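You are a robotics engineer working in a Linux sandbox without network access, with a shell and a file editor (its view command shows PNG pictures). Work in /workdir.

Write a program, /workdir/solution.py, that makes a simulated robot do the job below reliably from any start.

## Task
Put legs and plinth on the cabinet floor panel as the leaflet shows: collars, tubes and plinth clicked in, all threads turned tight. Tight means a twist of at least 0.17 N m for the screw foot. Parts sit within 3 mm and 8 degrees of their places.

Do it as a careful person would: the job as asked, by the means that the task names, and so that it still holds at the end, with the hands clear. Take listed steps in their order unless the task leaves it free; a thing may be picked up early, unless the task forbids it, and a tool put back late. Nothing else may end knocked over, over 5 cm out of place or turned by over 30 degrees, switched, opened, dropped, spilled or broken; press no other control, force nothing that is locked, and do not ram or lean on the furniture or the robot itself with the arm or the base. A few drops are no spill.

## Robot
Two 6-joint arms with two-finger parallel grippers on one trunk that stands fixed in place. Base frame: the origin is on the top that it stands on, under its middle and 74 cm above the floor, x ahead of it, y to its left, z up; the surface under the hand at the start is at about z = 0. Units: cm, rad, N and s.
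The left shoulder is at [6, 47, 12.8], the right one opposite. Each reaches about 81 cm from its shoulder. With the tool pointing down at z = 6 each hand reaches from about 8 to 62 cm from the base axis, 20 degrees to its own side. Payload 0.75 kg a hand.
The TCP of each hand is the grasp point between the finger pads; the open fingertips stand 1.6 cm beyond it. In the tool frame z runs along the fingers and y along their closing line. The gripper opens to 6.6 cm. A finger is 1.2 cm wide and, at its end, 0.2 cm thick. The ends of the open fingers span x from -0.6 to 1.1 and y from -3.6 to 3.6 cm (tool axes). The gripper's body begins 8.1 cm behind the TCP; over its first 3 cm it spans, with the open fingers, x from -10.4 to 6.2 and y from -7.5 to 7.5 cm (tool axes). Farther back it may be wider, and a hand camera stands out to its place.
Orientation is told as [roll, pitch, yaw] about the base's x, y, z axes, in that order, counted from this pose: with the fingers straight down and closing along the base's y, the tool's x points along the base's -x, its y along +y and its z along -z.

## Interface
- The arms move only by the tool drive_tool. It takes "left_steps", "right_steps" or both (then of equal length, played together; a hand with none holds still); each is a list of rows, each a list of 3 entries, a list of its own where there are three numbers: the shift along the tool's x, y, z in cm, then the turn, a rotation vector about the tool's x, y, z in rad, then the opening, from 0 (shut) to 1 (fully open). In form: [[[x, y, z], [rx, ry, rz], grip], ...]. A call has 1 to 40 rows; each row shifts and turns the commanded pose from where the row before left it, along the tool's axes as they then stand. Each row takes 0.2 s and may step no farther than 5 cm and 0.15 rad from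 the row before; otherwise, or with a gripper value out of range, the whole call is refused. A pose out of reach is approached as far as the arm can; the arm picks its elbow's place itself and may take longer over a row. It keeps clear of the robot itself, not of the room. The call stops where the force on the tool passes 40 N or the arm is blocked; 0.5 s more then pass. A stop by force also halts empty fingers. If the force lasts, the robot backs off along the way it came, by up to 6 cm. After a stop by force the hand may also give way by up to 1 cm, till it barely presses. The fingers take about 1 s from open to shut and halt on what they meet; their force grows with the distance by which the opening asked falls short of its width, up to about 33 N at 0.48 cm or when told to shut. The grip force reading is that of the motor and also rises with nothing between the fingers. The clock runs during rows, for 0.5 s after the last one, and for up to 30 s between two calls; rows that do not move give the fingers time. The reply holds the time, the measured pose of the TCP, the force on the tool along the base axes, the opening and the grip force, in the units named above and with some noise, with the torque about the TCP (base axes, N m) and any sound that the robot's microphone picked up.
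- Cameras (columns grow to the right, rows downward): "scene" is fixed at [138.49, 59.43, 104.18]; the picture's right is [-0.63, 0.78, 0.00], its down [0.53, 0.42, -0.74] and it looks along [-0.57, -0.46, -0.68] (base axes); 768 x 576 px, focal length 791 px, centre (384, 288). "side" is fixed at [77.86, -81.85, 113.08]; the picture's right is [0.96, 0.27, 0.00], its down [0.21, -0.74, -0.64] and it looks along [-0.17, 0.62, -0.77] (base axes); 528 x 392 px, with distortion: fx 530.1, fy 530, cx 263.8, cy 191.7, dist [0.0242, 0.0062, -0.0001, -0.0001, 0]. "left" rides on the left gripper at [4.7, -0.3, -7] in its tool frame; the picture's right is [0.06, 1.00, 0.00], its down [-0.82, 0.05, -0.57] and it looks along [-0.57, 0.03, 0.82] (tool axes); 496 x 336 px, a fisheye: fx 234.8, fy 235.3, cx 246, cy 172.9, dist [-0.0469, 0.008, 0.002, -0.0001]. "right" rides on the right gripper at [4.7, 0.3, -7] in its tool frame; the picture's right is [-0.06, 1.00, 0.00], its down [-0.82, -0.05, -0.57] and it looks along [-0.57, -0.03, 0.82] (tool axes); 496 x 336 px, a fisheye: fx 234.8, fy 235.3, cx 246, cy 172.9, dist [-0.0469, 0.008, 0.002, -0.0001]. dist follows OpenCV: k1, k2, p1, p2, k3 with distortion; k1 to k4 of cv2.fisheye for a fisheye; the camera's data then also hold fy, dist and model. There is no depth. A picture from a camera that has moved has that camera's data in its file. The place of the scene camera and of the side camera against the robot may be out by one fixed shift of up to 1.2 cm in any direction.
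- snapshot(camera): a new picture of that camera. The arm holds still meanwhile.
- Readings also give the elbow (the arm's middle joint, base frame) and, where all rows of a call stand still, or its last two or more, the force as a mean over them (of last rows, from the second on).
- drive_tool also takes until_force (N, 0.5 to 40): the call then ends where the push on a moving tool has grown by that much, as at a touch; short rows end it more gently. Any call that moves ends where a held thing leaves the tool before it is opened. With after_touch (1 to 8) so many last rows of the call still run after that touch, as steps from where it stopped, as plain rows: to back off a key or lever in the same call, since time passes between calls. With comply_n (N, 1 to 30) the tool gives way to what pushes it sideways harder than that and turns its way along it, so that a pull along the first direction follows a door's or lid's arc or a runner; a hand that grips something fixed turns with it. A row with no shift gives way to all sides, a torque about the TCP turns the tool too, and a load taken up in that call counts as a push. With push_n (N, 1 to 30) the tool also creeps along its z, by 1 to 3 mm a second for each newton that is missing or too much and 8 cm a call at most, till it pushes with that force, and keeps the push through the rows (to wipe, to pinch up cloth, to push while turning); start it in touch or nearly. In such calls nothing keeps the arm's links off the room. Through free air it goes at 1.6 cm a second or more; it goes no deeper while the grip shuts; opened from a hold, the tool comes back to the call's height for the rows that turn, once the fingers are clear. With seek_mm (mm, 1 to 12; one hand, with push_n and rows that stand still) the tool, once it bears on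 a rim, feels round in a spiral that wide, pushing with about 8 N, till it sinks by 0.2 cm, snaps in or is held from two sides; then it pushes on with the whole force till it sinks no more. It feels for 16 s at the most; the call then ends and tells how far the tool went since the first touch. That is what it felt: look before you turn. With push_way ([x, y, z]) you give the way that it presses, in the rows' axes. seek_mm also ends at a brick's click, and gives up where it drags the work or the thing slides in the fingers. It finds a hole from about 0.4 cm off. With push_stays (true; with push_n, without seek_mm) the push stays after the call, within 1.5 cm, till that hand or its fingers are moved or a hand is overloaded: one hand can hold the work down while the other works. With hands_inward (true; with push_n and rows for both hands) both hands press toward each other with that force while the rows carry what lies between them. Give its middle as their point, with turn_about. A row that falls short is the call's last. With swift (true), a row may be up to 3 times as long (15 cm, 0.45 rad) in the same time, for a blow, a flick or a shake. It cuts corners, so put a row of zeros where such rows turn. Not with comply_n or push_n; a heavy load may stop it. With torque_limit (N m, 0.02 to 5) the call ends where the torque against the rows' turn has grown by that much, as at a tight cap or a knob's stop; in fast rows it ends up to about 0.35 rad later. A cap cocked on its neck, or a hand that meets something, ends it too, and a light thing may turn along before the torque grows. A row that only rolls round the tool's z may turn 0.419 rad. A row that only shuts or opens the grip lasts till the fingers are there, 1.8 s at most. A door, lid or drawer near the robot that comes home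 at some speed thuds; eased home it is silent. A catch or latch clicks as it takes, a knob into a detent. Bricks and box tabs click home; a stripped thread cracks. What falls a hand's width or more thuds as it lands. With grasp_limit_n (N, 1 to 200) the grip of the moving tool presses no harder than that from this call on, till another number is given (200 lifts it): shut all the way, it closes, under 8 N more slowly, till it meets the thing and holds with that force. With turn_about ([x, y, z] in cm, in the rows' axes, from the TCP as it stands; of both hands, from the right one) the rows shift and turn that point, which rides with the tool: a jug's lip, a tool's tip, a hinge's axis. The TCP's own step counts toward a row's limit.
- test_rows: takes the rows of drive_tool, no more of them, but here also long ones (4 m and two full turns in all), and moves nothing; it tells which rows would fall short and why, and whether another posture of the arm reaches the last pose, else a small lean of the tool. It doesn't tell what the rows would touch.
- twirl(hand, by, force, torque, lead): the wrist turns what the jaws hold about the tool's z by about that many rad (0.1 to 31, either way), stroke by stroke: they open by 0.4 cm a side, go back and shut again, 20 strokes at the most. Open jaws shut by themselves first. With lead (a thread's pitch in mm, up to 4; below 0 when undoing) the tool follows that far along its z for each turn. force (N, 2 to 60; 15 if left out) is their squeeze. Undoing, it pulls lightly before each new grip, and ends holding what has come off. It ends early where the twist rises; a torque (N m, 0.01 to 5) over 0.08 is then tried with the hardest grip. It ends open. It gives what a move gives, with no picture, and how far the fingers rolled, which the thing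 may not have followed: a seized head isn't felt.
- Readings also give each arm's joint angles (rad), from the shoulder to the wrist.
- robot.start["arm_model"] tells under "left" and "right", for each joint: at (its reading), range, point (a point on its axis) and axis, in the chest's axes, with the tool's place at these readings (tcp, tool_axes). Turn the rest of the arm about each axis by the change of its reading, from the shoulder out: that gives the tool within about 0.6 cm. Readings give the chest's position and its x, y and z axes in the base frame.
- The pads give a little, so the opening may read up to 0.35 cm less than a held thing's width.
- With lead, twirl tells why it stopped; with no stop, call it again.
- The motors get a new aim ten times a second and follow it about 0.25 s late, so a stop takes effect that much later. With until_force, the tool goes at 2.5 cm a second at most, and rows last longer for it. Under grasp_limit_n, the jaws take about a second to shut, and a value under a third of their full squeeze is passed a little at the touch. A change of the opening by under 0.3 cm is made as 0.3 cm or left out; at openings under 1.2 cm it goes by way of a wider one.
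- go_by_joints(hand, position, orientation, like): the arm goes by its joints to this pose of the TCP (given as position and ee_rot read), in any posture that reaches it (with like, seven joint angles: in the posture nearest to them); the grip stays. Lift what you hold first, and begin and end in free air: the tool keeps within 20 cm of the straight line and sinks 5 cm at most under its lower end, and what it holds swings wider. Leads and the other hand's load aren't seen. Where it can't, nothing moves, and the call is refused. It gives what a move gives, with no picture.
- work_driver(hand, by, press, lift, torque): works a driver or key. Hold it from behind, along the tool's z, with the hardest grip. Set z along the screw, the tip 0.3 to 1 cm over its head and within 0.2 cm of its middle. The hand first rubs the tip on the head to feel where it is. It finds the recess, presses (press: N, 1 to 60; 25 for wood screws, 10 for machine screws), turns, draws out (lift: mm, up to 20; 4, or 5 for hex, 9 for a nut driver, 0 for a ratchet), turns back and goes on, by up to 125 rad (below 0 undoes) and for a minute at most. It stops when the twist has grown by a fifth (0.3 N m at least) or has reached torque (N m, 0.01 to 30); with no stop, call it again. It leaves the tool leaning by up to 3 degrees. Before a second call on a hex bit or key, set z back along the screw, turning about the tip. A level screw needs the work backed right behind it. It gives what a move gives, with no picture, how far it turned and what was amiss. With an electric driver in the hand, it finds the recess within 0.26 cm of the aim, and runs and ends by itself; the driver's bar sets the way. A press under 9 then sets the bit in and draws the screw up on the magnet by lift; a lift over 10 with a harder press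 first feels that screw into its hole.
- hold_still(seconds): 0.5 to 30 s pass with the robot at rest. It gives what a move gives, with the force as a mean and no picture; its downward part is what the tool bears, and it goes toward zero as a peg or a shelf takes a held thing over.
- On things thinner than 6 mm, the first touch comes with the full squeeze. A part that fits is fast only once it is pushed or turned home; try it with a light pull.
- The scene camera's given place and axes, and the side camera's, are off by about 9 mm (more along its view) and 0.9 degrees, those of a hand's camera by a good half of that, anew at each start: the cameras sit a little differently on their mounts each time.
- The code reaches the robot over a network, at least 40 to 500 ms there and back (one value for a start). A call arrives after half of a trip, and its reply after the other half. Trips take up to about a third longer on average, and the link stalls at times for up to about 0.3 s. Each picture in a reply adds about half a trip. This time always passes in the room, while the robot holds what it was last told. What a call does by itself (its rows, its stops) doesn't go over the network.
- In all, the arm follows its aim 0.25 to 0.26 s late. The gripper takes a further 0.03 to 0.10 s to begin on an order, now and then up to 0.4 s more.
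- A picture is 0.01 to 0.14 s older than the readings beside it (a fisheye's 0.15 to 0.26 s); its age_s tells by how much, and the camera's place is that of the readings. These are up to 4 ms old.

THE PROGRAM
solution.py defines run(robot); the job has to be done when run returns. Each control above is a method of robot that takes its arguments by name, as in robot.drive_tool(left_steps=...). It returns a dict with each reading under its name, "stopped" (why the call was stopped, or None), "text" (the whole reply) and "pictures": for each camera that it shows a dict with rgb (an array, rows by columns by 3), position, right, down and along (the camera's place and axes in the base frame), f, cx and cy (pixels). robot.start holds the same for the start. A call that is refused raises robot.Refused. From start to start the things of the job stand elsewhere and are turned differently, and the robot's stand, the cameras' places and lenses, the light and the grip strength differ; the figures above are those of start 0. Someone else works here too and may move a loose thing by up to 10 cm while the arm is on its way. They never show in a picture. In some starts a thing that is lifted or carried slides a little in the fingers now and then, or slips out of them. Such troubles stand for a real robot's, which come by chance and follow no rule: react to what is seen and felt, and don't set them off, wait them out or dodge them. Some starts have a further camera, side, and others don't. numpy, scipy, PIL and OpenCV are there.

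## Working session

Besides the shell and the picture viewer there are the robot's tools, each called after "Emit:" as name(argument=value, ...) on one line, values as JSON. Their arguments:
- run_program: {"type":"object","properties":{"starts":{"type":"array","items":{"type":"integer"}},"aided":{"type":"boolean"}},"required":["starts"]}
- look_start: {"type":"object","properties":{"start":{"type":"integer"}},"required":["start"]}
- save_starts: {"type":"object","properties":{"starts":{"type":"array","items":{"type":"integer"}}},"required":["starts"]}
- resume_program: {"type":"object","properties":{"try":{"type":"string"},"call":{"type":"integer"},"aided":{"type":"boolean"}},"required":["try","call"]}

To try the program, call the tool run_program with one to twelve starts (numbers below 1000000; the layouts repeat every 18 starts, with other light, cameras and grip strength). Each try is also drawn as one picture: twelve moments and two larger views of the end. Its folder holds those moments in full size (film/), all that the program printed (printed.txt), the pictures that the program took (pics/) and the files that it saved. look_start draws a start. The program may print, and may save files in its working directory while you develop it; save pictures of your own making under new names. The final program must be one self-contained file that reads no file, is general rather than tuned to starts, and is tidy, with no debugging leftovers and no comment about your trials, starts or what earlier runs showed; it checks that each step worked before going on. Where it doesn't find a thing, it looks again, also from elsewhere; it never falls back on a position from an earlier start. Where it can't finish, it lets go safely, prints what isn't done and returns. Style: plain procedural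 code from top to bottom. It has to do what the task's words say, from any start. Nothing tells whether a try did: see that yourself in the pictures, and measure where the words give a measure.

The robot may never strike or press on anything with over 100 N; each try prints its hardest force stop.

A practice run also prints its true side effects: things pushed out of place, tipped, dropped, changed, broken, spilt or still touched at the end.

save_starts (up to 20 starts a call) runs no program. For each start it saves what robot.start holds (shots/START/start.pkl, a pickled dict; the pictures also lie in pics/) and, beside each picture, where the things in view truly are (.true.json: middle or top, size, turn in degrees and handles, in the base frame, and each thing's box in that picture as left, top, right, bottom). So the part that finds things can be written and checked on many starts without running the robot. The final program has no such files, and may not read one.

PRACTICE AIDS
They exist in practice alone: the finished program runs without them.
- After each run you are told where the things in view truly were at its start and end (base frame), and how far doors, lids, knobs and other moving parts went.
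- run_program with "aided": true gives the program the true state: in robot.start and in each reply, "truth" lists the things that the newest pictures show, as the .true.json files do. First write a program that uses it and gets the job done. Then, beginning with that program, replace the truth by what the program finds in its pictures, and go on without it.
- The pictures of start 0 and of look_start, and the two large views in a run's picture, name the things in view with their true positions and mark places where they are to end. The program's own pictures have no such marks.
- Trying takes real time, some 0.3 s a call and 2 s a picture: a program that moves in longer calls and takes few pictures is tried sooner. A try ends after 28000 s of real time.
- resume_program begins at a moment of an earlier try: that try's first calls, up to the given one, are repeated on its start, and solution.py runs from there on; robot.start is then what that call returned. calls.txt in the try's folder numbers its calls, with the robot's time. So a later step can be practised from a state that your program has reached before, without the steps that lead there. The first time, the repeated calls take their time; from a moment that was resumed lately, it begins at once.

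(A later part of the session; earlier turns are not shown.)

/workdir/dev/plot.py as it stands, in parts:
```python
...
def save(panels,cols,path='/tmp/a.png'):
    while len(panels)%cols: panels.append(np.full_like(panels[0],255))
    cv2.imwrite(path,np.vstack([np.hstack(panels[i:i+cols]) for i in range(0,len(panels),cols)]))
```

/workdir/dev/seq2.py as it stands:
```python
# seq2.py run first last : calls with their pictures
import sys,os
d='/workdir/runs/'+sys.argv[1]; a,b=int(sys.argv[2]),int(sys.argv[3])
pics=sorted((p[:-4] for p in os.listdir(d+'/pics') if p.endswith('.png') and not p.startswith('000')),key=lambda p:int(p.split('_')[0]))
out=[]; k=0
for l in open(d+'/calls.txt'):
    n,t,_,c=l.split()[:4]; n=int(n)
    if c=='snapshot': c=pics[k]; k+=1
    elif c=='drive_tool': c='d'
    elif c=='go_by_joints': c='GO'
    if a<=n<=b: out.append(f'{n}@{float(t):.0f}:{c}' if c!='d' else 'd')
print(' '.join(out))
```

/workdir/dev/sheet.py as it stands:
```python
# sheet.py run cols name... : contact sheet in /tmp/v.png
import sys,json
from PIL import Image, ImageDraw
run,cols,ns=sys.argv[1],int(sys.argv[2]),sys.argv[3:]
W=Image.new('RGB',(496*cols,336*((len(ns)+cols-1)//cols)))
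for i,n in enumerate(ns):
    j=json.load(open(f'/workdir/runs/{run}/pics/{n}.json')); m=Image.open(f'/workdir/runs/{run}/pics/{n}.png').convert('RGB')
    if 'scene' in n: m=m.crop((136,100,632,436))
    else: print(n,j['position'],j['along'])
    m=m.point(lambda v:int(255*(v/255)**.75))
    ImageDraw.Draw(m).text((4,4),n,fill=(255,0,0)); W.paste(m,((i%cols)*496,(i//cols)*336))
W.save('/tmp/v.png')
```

```bash
cd /workdir; python3 dev/seq2.py 045_start9014 378 410; python3 dev/sheet.py 045_start9010 3 727_right 731_right 769_right; cp /tmp/v.png /tmp/v1.png; python3 dev/sheet.py 045_start9014 3 442_left 447_left 492_left; python3 -c "
from PIL import Image
W=Image.new('RGB',(1488,672)); W.paste(Image.open('/tmp/v1.png'),(0,0)); W.paste(Image.open('/tmp/v.png'),(0,336)); W.save('/tmp/v.png')"
```

```text
378@775:425_right d d d d 383@784:430_right d d 386@788:433_right d d 389@797:GO d 391@801:438_left d 393@803:440_left d 395@806:442_left d d d 399@814:447_left d d d d d d d d d 409@833:457_left d
727_right [49.58, 0.71, 6.45] [0.8532, 0.5208, 0.0263]
731_right [50.72, -16.68, 17.5] [0.4838, 0.8744, 0.0366]
769_right [50.9, -16.06, 16.96] [0.4828, 0.8756, 0.0101]
442_left [58.67, 33.84, 8.05] [0.7159, -0.2664, -0.6453]
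447_left [49.66, 21.13, 21.26] [0.7241, -0.2478, -0.6437]
492_left [49.6, 22.57, 20.99] [0.7122, -0.2849, -0.6415]
```

View /tmp/v.png

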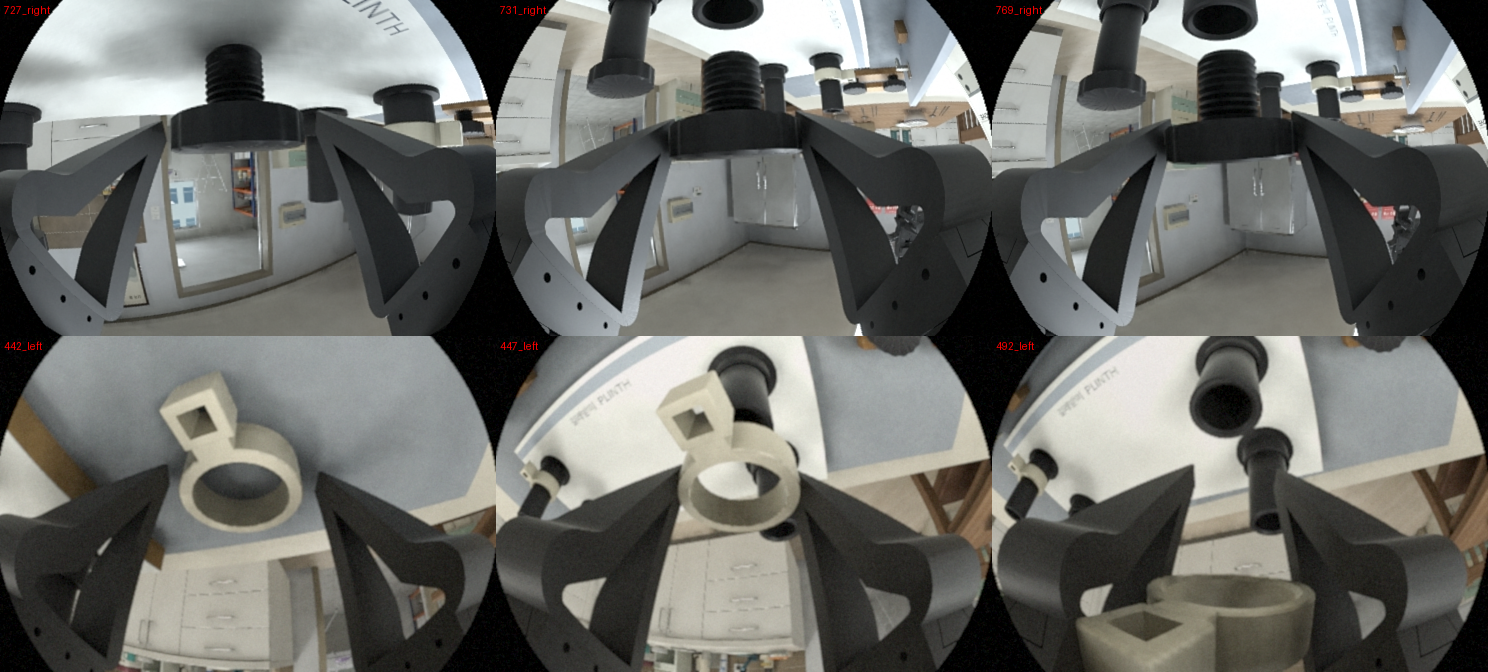

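```bash
cd /workdir; python3 dev/seq2.py 045_start9014 399 434; python3 dev/sheet.py 045_start9014 3 457_left 472_left 482_left 565_scene 567_left 575_scene
```

```text
399@814:447_left d d d d d d d d d 409@833:457_left d d d d d d d d d d d 421@853:GO d 423@855:472_left d d d d d d d d d 433@872:482_left d
457_left [49.99, 21.35, 18.38] [0.6829, -0.2543, -0.6848]
472_left [49.86, 21.45, 20.69] [0.7139, -0.2717, -0.6455]
482_left [49.54, 22.02, 20.52] [0.7169, -0.2678, -0.6437]
567_left [57.55, 33.99, 10.68] [0.7121, -0.3145, -0.6277]
```

View /tmp/v.png

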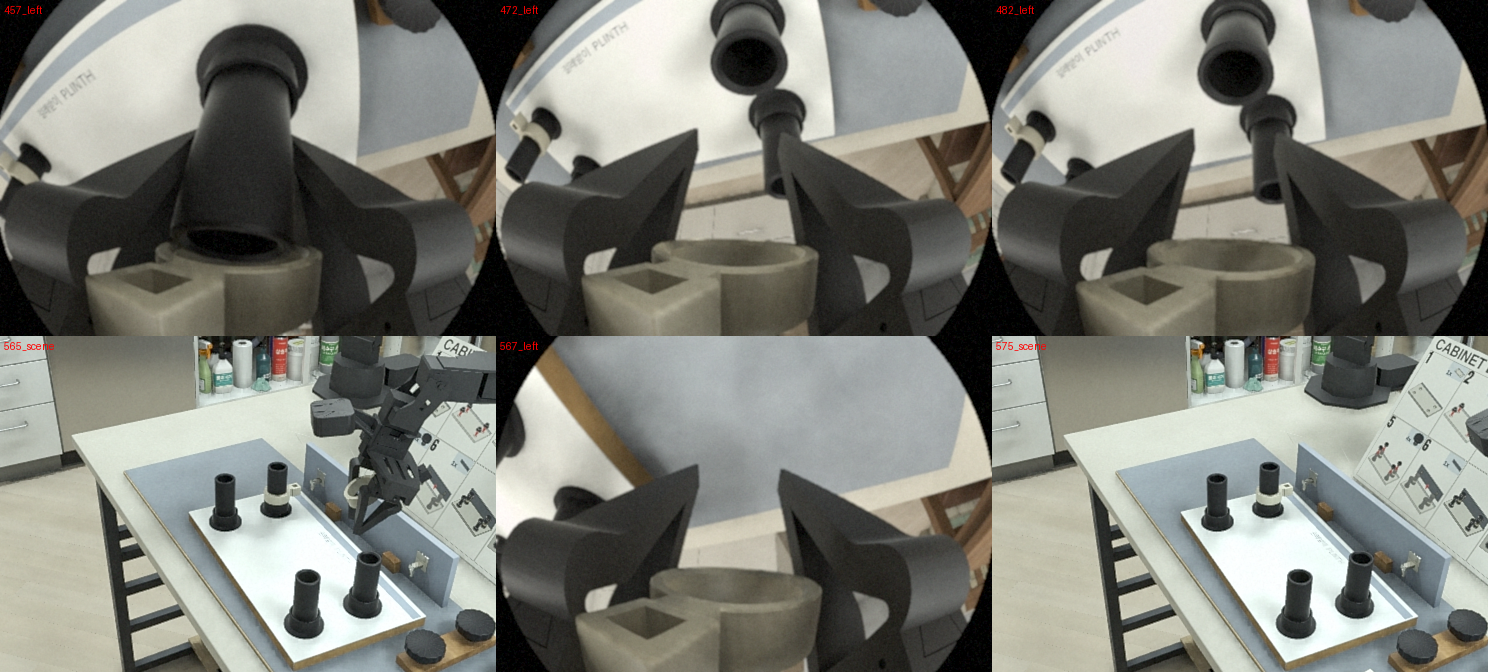

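```bash
cd /workdir; wc -l dev/p*.py solution.py; cat dev/p5_arm.py
```

```text
   119 dev/p1_geom.py
    47 dev/p2_kin.py
   206 dev/p3_shapes.py
   190 dev/p4_fit.py
   186 dev/p4b_find.py
   191 dev/p5_arm.py
   231 dev/p6_move.py
   191 dev/p7_plan.py
   319 dev/p8_steps.py
   134 dev/p8t_screw.py
    66 dev/p8u_clips.py
   158 dev/p9_job.py
    37 dev/parts.py
    23 dev/plot.py
  2019 solution.py
  4117 total

# ---------------------------------------------------------------- knowing where a hand really is

class Setback(Exception):
    """A step went otherwise than planned."""


def succeeds(action, *arguments):
    """Carry out an action, and tell of any trouble instead of passing it on."""
    try:
        action(*arguments)
        return True
    except Exception as trouble:
        print(f"Setback: {trouble}.")
        trace("exception", None, trouble)
        return False


HANDS = ("left", "right")
FULL_WIDTH = 6.6
# What is unknown of an arm: its joints' offsets, a nudge of its base and a nudge of its tool.
ARM_SPREAD = np.r_[0.015, 0.025, 0.04, 0.06, 0.06, 0.06, 2.0, 2.0, 1.5, 0.008, 0.008, 0.02, [0.3] * 3, [0.015] * 3]


def corrected_model(model, errors):
    base = nudged(pose(model["points"][1]), errors[6:12]) @ pose(-model["points"][1])
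    return {"at": model["at"] - errors[:6], "range": model["range"], "points": put(base, model["points"]),
            "axes": model["axes"] @ base[:3, :3].T, "tool": base @ model["tool"] @ pose(errors[12:15], rot(errors[15:]))}


def new_arm(start, hand):
    model = arm_from_model(start["arm_model"][hand], frame(start["chest position"], start["chest axes"]))
    q = inverse(model, read_pose(start, hand), read_joints(start, hand))[0]
    mount = inv(read_pose(start, hand)) @ camera_pose(start["pictures"][hand])
    return {"hand": hand, "model": model, "real": model, "errors": np.zeros(18), "doubt": np.diag(ARM_SPREAD ** 2),
            "q": q, "aim": q, "q_seen": q, "told_mount": mount, "mount": mount, "width": start[hand + "_width"],
            "grip": 1.0, "held": None, "in_hand": None, "as_taken": None, "way": np.zeros(6), "in_step": False, "parked": False,
            "gain": 1.0, "carry": None, "rounding": np.eye(4)}


def tool_pose(arm):
    return forward(arm["real"], arm["q"])[0]


def note(job, reply):
    """Take over the readings of a reply."""
    for arm in job["arms"].values():
        arm["q"] = inverse(arm["model"], read_pose(reply, arm["hand"]), read_joints(reply, arm["hand"]))[0]
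        arm["width"] = reply[arm["hand"] + "_width"]
        if arm["held"] is not None:
            arm["held"]["T"] = tool_pose(arm) @ arm["in_hand"]
    heard = " ".join(line for line in reply["text"].split("\n") if line.startswith("heard"))
    # A part that pops out of its catch has to snap in again before another click counts.
    job["snaps"] += heard.count("snap") + heard.count("click") - heard.count("pop")
    return reply


def camera_slopes(arm):
    C = tool_pose(arm) @ arm["mount"]
    return np.stack([gap(forward(corrected_model(arm["model"], arm["errors"] + 1e-4 * e), arm["q"])[0] @ arm["mount"], C) * 1e4
                     for e in np.eye(18)], 1)


def snapshot(job, camera):
    return picture(job["robot"].snapshot(camera=camera)["pictures"][camera])


def look(job, arm):
    """Take a picture with the hand's camera and fit the hand's pose, the panel and the loose parts to it.

    Returns the view: the picture, its camera's pose and all that it may show."""
    pic = snapshot(job, arm["hand"])
    arm["q"] = inverse(arm["model"], camera_pose(pic) @ inv(arm["told_mount"]), arm["q"])[0]
    moved = min(1.0, np.linalg.norm(arm["q"] - arm["q_seen"]))
    arm["doubt"][12:, 12:] += covariance(0.05, 0.002) * (moved + 0.05)
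    arm["q_seen"] = arm["q"]
    H = camera_slopes(arm)
    spread = H @ arm["doubt"] @ H.T + covariance(0.02, 0.001)
    guess = tool_pose(arm) @ arm["mount"]
    if arm["held"] is not None:
        arm["held"]["T"] = tool_pose(arm) @ arm["in_hand"]
    things = job["things"] + fingers(tool_pose(arm), arm["width"])
    used = [k for k, t in enumerate(job["things"]) if not t.get("held")]
    C, reaches, least_share = guess, (8, 5, 3, 2, 2), 0.19
    if np.trace(spread[3:, 3:]) > 0.015 ** 2:
        C, reaches, least_share = align_roughly(pic, guess, things, spread), (12, 8, 5, 3, 2, 2), 0.33
        things = job["things"] + fingers(C @ inv(arm["mount"]), arm["width"])
    judge_light(pic, C, things, arm["gain"])
    free = {k: things[k]["spread"] for k in used if "spread" in things[k] and "hole" not in things[k]}
    C, after, seen = fit(pic, C, things, spread, free, used, reaches)
    trace("look", arm, pic, C, things, seen, gap(C, guess))
    if share(seen) < least_share:
        arm["doubt"] += np.diag(ARM_SPREAD ** 2) / 4
        raise Setback(f"the {arm['hand']} hand's picture does not match the kit")
    for j, k in enumerate(free):
        drift = level(0.03, 1e-4 if things[k]["kind"] in ROUND else 0.003)
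        things[k]["spread"] = after[6 + 6 * j:12 + 6 * j, 6 + 6 * j:12 + 6 * j] + drift
    for t, counts in zip(things, seen):
        t["seen"] = counts
    gain = arm["doubt"] @ H.T @ np.linalg.inv(spread)
    arm["errors"] = arm["errors"] + gain @ gap(C, guess)
    arm["doubt"] = arm["doubt"] - gain @ (spread - after[:6, :6]) @ gain.T
    arm["real"], arm["gain"] = corrected_model(arm["model"], arm["errors"]), pic["gain"]
    return pic, C, job["things"] + fingers(C @ inv(arm["mount"]), arm["width"])


def look_from_afar(job, camera):
    """Take a picture with a fixed camera and fit that camera's pose and the panel's to it. Returns the view."""
    pic, things = snapshot(job, camera), list(job["things"])
    judge_light(pic, camera_pose(pic), things)
    used = [k for k, t in enumerate(things) if not t.get("held")]
    reaches = (24, 16, 12, 8, 5, 3, 2, 2)
    C = fit(pic, camera_pose(pic), things, covariance(2, 0.025), {0: job["panel"]["spread"]}, used, reaches)[0]
    trace("look", None, pic, C, things, np.ones((len(things), 2)), gap(C, camera_pose(pic)))
    judge_light(pic, C, things)
    return pic, C, things


def number_of(things, part):
    return next(k for k, t in enumerate(things) if t is part)


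def traced_share(pic, C, things, part):
    """The share of a part's outline along which the picture changes, however the part is lit."""
    edges, steps = visible_edges(pic, C, things, [number_of(things, part)]), np.arange(-6, 6.1, 0.5)
    if len(edges["uv"]) < 5:
        return 0.0
    across = edges["uv"][:, None] + edges["normal"][:, None] * steps[:, None]
    line = np.log(sample(cv2.GaussianBlur(pic["image"], (0, 0), 0.8), across) + 15)
    change = np.linalg.norm(line[:, 4:] - line[:, :-4], axis=2)
    near = change[:, np.abs(steps[2:-2]) <= 1.5].max(1)
    return np.average((near > 0.06) & (near > 0.7 * change.max(1)), weights=edges["weight"])


def black_share(pic, C, things, part):
    """The share of a part's body that the picture shows black."""
    uv = project(pic, put(inv(C) @ part["T"], outline(part, C[:3, 3])[:, :3]))
    uv = np.stack(np.meshgrid(*np.linspace(uv.min(0), uv.max(0), 40).T), -1)
    own = (render(pic, C, things, uv)[2] == number_of(things, part)) & in_picture(pic, uv)
    own = cv2.erode(own.astype(np.uint8), np.ones((3, 3))) > 0
    return np.sum(sample(pic["image"], uv).mean(2)[own] < 72 * pic["gain"].mean()) / max(own.sum(), 100)


def shows(view, part):
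    """Whether a view shows the part where it is believed to be: by its edges' colours, or in shadow by its body or outline."""
    trace("shows", None, part["kind"], part["seen"])
    return (part["seen"][1] > max(6, 0.5 * part["seen"][0]) or part["kind"] in ROUND and black_share(*view, part) > 0.8
            or traced_share(*view, part) > (0.4 if part["kind"] == "plinth" else 0.6))


def refit(view, part, spread, reaches=(20, 14, 9, 6, 4, 3, 2, 2)):
    """Fit one part's pose to a view. Returns the covariance of that pose."""
    pic, C, things = view
    before = part["T"]  # dev
    k = number_of(things, part)
    _, after, seen = fit(pic, C, things, covariance(1e-3, 1e-4), {k: spread}, [k], reaches)
    part["seen"] = seen[k]
    trace("refit", None, pic, C, things, seen, gap(part["T"], before))
    return after[6:, 6:]


def slide_spread(tool, part):
    """The covariance of a held part's pose: it may slide between the pads and pivot about them, and a clip may turn."""
    T = part["T"]
    lever = T[:3, 3] - (tool @ PAD)[:3, 3]
    ways = [np.r_[tool[:3, i] * s, 0, 0, 0] for i, s in enumerate((0.2, 0.04, 0.2))]
    ways += [np.r_[np.cross(tool[:3, i], lever), tool[:3, i]] * s for i, s in enumerate((0.006, 0.06, 0.006))]
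    ways += [np.r_[0, 0, 0, T[:3, 2]] * 0.04 * (part["kind"] == "clip")]
    return np.array(ways).T @ np.array(ways)


def centred(kind, in_hand):
    """A part's pose in the hand after the fingers have drawn it to their middle and set it square to them."""
    if kind == "plinth":
        turn = np.cross(in_hand[:3, 0], np.array([0, np.sign(in_hand[1, 0]), 0]))
    else:
        turn = np.cross(in_hand[:3, 2], [0, -in_hand[1, 2], 0])
    at = put(in_hand, GRIP_AT[kind])
    return pose(at * [1, 0, 1], rot(turn)) @ pose(-at) @ in_hand


def look_at_held(job, arm):
    """Look, and measure how the held part sits in the fingers."""
    part = arm["held"]
    view = look(job, arm)
    tool = view[1] @ inv(arm["mount"])
    part["T"] = tool @ arm["as_taken"]
    spread = refit(view, part, slide_spread(tool, part))
    if part["kind"] == "plinth":
        refit(look_from_afar(job, "scene"), part, spread + covariance(0.01, 1e-4), (5, 3, 2, 2))
    arm["in_hand"] = inv(tool) @ part["T"]
```

```bash
cd /workdir; cat dev/p8_steps.py
```

```text
# ---------------------------------------------------------------- taking and setting down

# Where a part is tried on its seat in turn: away from the shoulder, and across.
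PECKS = 0.22 * np.array([(0, 0, 0), (-1, 0, 0), (1, 0, 0), (0, 1, 0), (0, -1, 0),
                         (0, 0, 0), (-1.8, 0, 0), (-1, 1, 0), (-1, -1, 0), (1, 1, 0), (1, -1, 0)])


def above(arm, T, height):
    """T raised by a height, and drawn toward the shoulder as far as the arm's reach asks for."""
    T = shifted(T, height * UP)
    a = bearing(arm, T[:3, 3])
    return shifted(T, -max(0, stretch(arm, T) - FULL_STRETCH) * 1.1 * np.array([np.cos(a), np.sin(a), 0]))


def rise(job, arm, height):
    """Lift the hand straight up, as nearly as the arm can."""
    qs = [arm["q"]]
    for h in np.linspace(0, max(height, 0.5), int(max(height, 0.5)) + 2)[1:]:
        qs.append(inverse(arm["real"], above(arm, tool_pose(arm), h), qs[-1])[0])
    follow(job, arm, qs[1:])


def lift_clear(job, arm):
    """Lift the hand straight up till it and its load are well clear of everything."""
    heights = np.arange(3, 14)
    clear = clearances(job, arm, [above(arm, tool_pose(arm), h) for h in heights])
    rise(job, arm, heights[np.argmax(clear >= min(3, clear.max()))])


def park(job, arm):
    p = arm["model"]["points"][1] * [1, 0.78, 0] + [35, 0, 24]
    travel(job, arm, pose(p, approach(bearing(arm, p), 0)), 0)
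    arm["parked"] = True


def make_way(job, arm):
    for other in job["arms"].values():
        if other is not arm and not other["parked"]:
            park(job, other)
    arm["parked"], arm["in_step"] = False, False


def look_for(job, arm, part):
    """Look, and make sure that a loose part is still there; unless the step keeps failing, also its neighbours in plain view."""
    view = look(job, arm)
    for t in loose_parts(job):
        if (t is part or t["kind"] in KIT and t["seen"][0] > 25 and job["setbacks"] < 2) and not shows(view, t):
            raise Setback(f"a {t['kind']} is not where it was seen")


def grips(arm, kind):
    return abs(arm["width"] - GRIP_WIDTH[kind] + 0.1) < 0.4


def check_hold(arm):
    if arm["width"] < 0.6:
        raise Setback(f"a {arm['held']['kind']} has slipped out of the {arm['hand']} hand")


def take_hold(job, carry, height=6):
    """Come down on a part from a height with open fingers, and grip it."""
    arm, part, azimuth, tilt = carry["arm"], carry["part"], carry["from"], carry["tilt"]
    kind = part["kind"]
    make_way(job, arm)
    arm["grip"] = opening(kind) / FULL_WIDTH
    travel(job, arm, above(arm, grasp_poses(kind, part["T"], azimuth, tilt), height))
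    look_for(job, arm, part)
    follow(job, arm, line_to(arm, above(arm, grasp_poses(kind, part["T"], azimuth, tilt), 3)), 1)
    look_for(job, arm, part)
    over = above(arm, grasp_poses(kind, part["T"], azimuth, tilt), 3)
    trim(job, arm, PAD, over @ PAD, np.array([0.3, 0.3, 1, 0.05, 0.05, 0.05]), tries=3)
    follow_on(job, arm, line_to(arm, grasp_poses(kind, part["T"], azimuth, tilt)), 1)
    look_for(job, arm, part)
    grasp, allowed = grasp_poses(kind, part["T"], azimuth, tilt) @ PAD, np.array([0.2, 0.2, 0.2, 0.025, 0.025, 0.04])
    if np.linalg.norm(trim(job, arm, PAD, grasp, allowed, tries=2)[:3]) > 0.8:
        raise Setback(f"something keeps the {arm['hand']} hand from a {kind}")
    trim(job, arm, PAD, grasp, allowed, tries=3)
    set_grip(job, arm, 0, 1, grasp_limit_n=200)
    if not grips(arm, kind):
        raise Setback(f"the {arm['hand']} hand has no proper hold of a {kind}")
    arm["held"], arm["in_hand"], part["held"] = part, centred(kind, inv(tool_pose(arm)) @ part["T"]), True
    arm["as_taken"], arm["carry"] = arm["in_hand"], dict(carry, source=part["T"], posture=arm["q"])
    trace("took", arm, kind, arm["width"], part["seen"], arm["in_hand"][:3, 3])


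def let_go(job, arm):
    part = arm["held"]
    bear_down(job, arm, arm["q"], part["T"][:3, 3], 0, 0)
    arm["held"], part["held"] = None, False
    set_grip(job, arm, opening(part["kind"]))


def turned_to_suit(carry, goal):
    """The goal of a round part turned about its axis, so that the hand gets there from the planned side."""
    if carry["part"]["kind"] not in ROUND:
        return goal
    along = inv(carry["arm"]["in_hand"])[:3, 1]
    return pose(goal[:3, 3], rot(UP * (yaw_of(goal) + carry["to"] + np.pi / 2 - np.arctan2(along[1], along[0]))))


def bring_over(job, carry, goal, height):
    """Bring the held part to a height over a pose."""
    arm = carry["arm"]
    travel(job, arm, above(arm, turned_to_suit(carry, goal) @ inv(arm["in_hand"]), height))
    check_hold(arm)


def land(job, arm, goal, allowed, depth):
    """Line the held part up over a pose and lower it by the shoulder, to a depth under it if nothing is in the way."""
    follow(job, arm, line_to(arm, shifted(goal @ inv(arm["in_hand"]), 0.8 * UP)), 1)
    trim(job, arm, arm["in_hand"], goal, allowed, True)
    weight, friction = slack(arm, arm["q"])
    aim = arm["aim"].copy()
    aim[1] = (lowered_to(arm, arm["in_hand"], goal[2, 3] - depth) + weight + friction)[1] + 0.005
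    arm["way"][1] = 1
    drive(job, arm, [aim], 1, 0.2)
    trace("landed", arm, arm["held"]["kind"], gap(arm["held"]["T"], goal))
    check_hold(arm)


def set_down(job, carry):
    """Stand the held part on a free spot."""
    arm, part = carry["arm"], carry["part"]
    bring_over(job, carry, carry["goal"], 3)
    succeeds(look_at_held, job, arm)
    goal = turned_to_suit(carry, carry["goal"])
    land(job, arm, goal, np.array([0.4, 0.4, 0.4, 0.025, 0.025, 0.05]), 0.3)
    for _ in range(2):
        if part["T"][2, 3] > goal[2, 3] + 0.2:
            drive(job, arm, [arm["aim"] + 0.01 * SHOULDER], 2)
    if part["T"][2, 3] > goal[2, 3] + 1:
        job["kept_clear"].append(thing("tube", goal))
        raise Setback(f"something lies where a {part['kind']} was to stand")
    let_go(job, arm)
    part["T"] = pose(np.r_[part["T"][:2, 3], goal[2, 3]], rot(UP * yaw_of(part["T"])))
    part["spread"] = level(0.3, 1e-3 if part["kind"] in ROUND else 0.04)
    lift_clear(job, arm)


# ---------------------------------------------------------------- putting parts in their seats

# The covariance of a clip's pose on its tube.
ON_TUBE = covariance([0.03, 0.03, 0.1], [1e-3, 1e-3, 0.05])


def seat(job, kind, hole, height=None):
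    """Where a part belongs, or that pose at another height over the panel."""
    panel = job["panel"]["T"]
    height = HOME[kind] if height is None else height
    if kind != "plinth":
        return panel @ pose(HOLES[hole] + height * UP)
    a, b = (put(inv(panel) @ part_in(job, "clip", h)["T"], SOCKET) for h in (0, 2))
    return panel @ pose(np.r_[(a + b)[:2] / 2, height], rot(UP * np.arctan2(a[0] - b[0], b[1] - a[1])))


def part_in(job, kind, hole):
    return next((t for t in job["things"] if t["kind"] == kind and t.get("hole") == hole), None)


def unsettle_panel(job):
    job["panel"]["spread"] = job["panel"]["spread"] + level(0.25, 0.015)


def press_home(job, arm, goal, clicks, most=37):
    """Press the held part down harder and harder, till the job's count of clicks has passed `clicks`, and ease off.

    The elbow's aim is eased so that the force that is read stays upright."""
    hand = arm["hand"]
    reply = bear_down(job, arm, solve(arm, goal @ inv(arm["in_hand"])), goal[:3, 3], 4, 2)
    out = np.array([np.cos(bearing(arm, goal[:3, 3])), np.sin(bearing(arm, goal[:3, 3])), 0])
    for force in (9, 14, 19, 23, 26, 29, 31, 33, 35, 36, 37, 37, 37):
        if job["snaps"] > clicks or reply["stopped"] or force > most:
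            break
        read = np.array(reply[hand + "_mean force"])
        trace("press", arm, gap(arm["held"]["T"], goal)[:3], read)
        J = slopes_at(arm, arm["q"], arm["in_hand"])[1]
        torque = -J[2] * np.clip(force - read[2], -3, 7) + 0.7 * (out @ J[:3]) * (read @ out) * [0, 1, 1, 0, 0, 0]
        reply = drive(job, arm, [arm["aim"] + torque / 100 / STIFFNESS], 3)
    trace("pressed", arm, job["snaps"] - clicks, gap(arm["held"]["T"], goal)[:3], reply.get(hand + "_mean force"))
    bear_down(job, arm, arm["q"], goal[:3, 3], 0)


def press_plinth(job, arm, clicks):
    """Press the hooked-in plinth home. It swings lengthwise with its clips and clicks only near the middle,
    so shift it to and fro, farther each time and by more than the play of its hooks."""
    plinth = arm["held"]
    to_middle, hooked_at = put(inv(plinth["T"]), job["panel"]["T"][:3, 3])[1], plinth["T"][2, 3]
    for shift, most in ((to_middle, 37), (0.7, 31), (-1.1, 31), (1.5, 31), (-1.9, 31)):
        goal = pose(np.r_[put(plinth["T"], [0, shift, 0])[:2], hooked_at], plinth["T"][:3, :3])
        trim(job, arm, arm["in_hand"], shifted(goal, -0.1 * UP), np.array([0.1, 0.1, 0.2, 0.02, 0.02, 0.02]), tries=3)
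        press_home(job, arm, goal, clicks, most)
        if job["snaps"] > clicks:
            return
    raise Setback("the plinth does not click in")


def goes_in(job, arm, entry, peck):
    """Lower the held part on the mouth of a seat, a peck aside, and tell whether it has gone in."""
    part = arm["held"]
    turns = [0.01, 0.02, 0.004] if part["kind"] == "plinth" else [0.02, 0.02, 0.1 if part["kind"] in ROUND else 0.015]
    land(job, arm, shifted(entry, rot(UP * bearing(arm, entry[:3, 3])) @ peck), np.r_[0.08, 0.08, 0.08, turns], 0.6)
    unsettle_panel(job)
    for _ in range(2):
        if part["T"][2, 3] > entry[2, 3] - 0.45:
            drive(job, arm, [arm["aim"] - 0.04 * slopes_at(arm, arm["q"], arm["in_hand"])[1][2] / STIFFNESS], 2)
            trace("pushed", arm, gap(part["T"], entry))
    return part["T"][2, 3] < entry[2, 3] - 0.42


def back_out(job, arm, entry):
    bear_down(job, arm, arm["q"], entry[:3, 3], 0, 0)
    rise(job, arm, entry[2, 3] + 1.5 - arm["held"]["T"][2, 3])


def put_in(job, carry, hole):
    """Lead the held part into its seat, peck by peck, and take it as far down as it goes."""
    arm, part = carry["arm"], carry["part"]
    kind, clicks = part["kind"], job["snaps"]
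    for n, peck in enumerate(PECKS):
        bring_over(job, carry, seat(job, kind, hole, MOUTH[kind]), 2 if n else 3)
        if peck.any():
            look(job, arm)
        else:
            look_at_held(job, arm)
        trace("checkpoint", arm, job, f"{kind}{hole}_{n}", carry)
        entry = turned_to_suit(carry, seat(job, kind, hole, MOUTH[kind]))
        if goes_in(job, arm, entry, peck):
            goal = turned_to_suit(carry, seat(job, kind, hole, HOME[kind] + THREAD * (kind == "foot")))
            follow(job, arm, line_to(arm, goal @ inv(arm["in_hand"]), 0.5), 1)
            trace("lowered", arm, gap(part["T"], goal))
            if kind in ("clip", "foot"):
                bear_down(job, arm, solve(arm, goal @ inv(arm["in_hand"])), goal[:3, 3], 2)
                trace("lowered", arm, gap(part["T"], goal))
                if part["T"][2, 3] < goal[2, 3] + 0.35:
                    return goal
            elif kind == "plinth" and part["T"][2, 3] < goal[2, 3] + 0.45:
                press_plinth(job, arm, clicks)
            else:
                press_home(job, arm, goal, clicks)
        if job["snaps"] > clicks and kind not in ("clip", "foot"):
            return turned_to_suit(carry, seat(job, kind, hole))
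        back_out(job, arm, entry)
    raise Setback(f"a {kind} does not go into its seat")


def sinks_into_stand(job, arm, stand):
    """Lower the held plinth into its stand's two slots, rocking it where only one takes it, and tell whether it is down."""
    if goes_in(job, arm, shifted(stand, SLOT_DEPTH * UP), np.zeros(3)):
        for across in (0, 0.6, -0.6, 1, -1, 0):
            follow(job, arm, line_to(arm, stand @ pose([across, 0, 0]) @ inv(arm["in_hand"]), 0.5), 1)
            trace("lowered", arm, across, gap(arm["held"]["T"], stand))
            if arm["held"]["T"][2, 3] < stand[2, 3] + 0.5:
                return True
    return False


def put_back_plinth(job, carry):
    """Lead the held plinth back into its stand, by the posture in which the arm took it."""
    arm, plinth, entry = carry["arm"], carry["part"], shifted(carry["source"], SLOT_DEPTH * UP)
    for n, across in enumerate(0.13 * np.array([0, 1, -1, 0, 2, -2, 1, -1, 3, -3, 2, -2, 4, -4, 0])):
        if n:
            back_out(job, arm, entry)
        bring_over(job, carry, entry, 2)
        succeeds(look_at_held, job, arm)
        stand = forward(arm["real"], carry["posture"])[0] @ arm["as_taken"] @ pose([across, 0, 0])
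        trace("stand", arm, across, gap(stand, carry["source"]))
        if sinks_into_stand(job, arm, stand):
            let_go(job, arm)
            plinth["T"], plinth["spread"] = carry["source"], level(0.2, 0.005)
            return lift_clear(job, arm)
    raise Setback("the plinth does not go back into its stand")


def askew(job, clip):
    """The turn that would point a clip's lug at the plinth's edge."""
    return wrap(yaw_of(job["panel"]["T"]) - yaw_of(clip["T"]))


def straighten_clip(job, arm):
    """Turn the held clip on its tube till its lug points at the plinth's edge."""
    clip = arm["held"]
    for _ in range(3):
        look_at_held(job, arm)
        off = askew(job, clip)
        trace("clip off", arm, np.degrees(off))
        if abs(off) < 0.012:
            break
        straight = nudged(clip["T"], np.r_[0, 0, 0, UP * off])
        trim(job, arm, arm["in_hand"], straight, np.array([0.1, 0.1, 0.1, 0.02, 0.02, 0.006]), tries=3)


def leave_in_seat(job, arm, hole, height):
    part = arm["held"]
    let_go(job, arm)
    part["T"], part["hole"] = pose(np.r_[seat(job, part["kind"], hole)[:2, 3], height], rot(UP * yaw_of(part["T"]))), hole
    if part["kind"] == "clip":
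        refit(look(job, arm), part, ON_TUBE)
        trace("clip is", arm, gap(part["T"], seat(job, "clip", hole)))
    lift_clear(job, arm)


def fit_part(job, kind, hole):
    """Bring a loose part of a kind to a hole's leg, by as many carries as it takes, and leave it in its seat."""
    for _ in range(6):
        carry = next_carry(job, loose_parts(job, kind), seat(job, kind, hole))
        arm = carry["arm"]
        trace("carry", arm, carry)
        take_hold(job, carry)
        lift_clear(job, arm)
        check_hold(arm)
        if not carry["last"]:
            set_down(job, carry)
            continue
        goal = put_in(job, carry, hole)
        if kind == "clip":
            straighten_clip(job, arm)
        return leave_in_seat(job, arm, hole, goal[2, 3])
    raise Setback(f"a {kind} does not get to its place")
```

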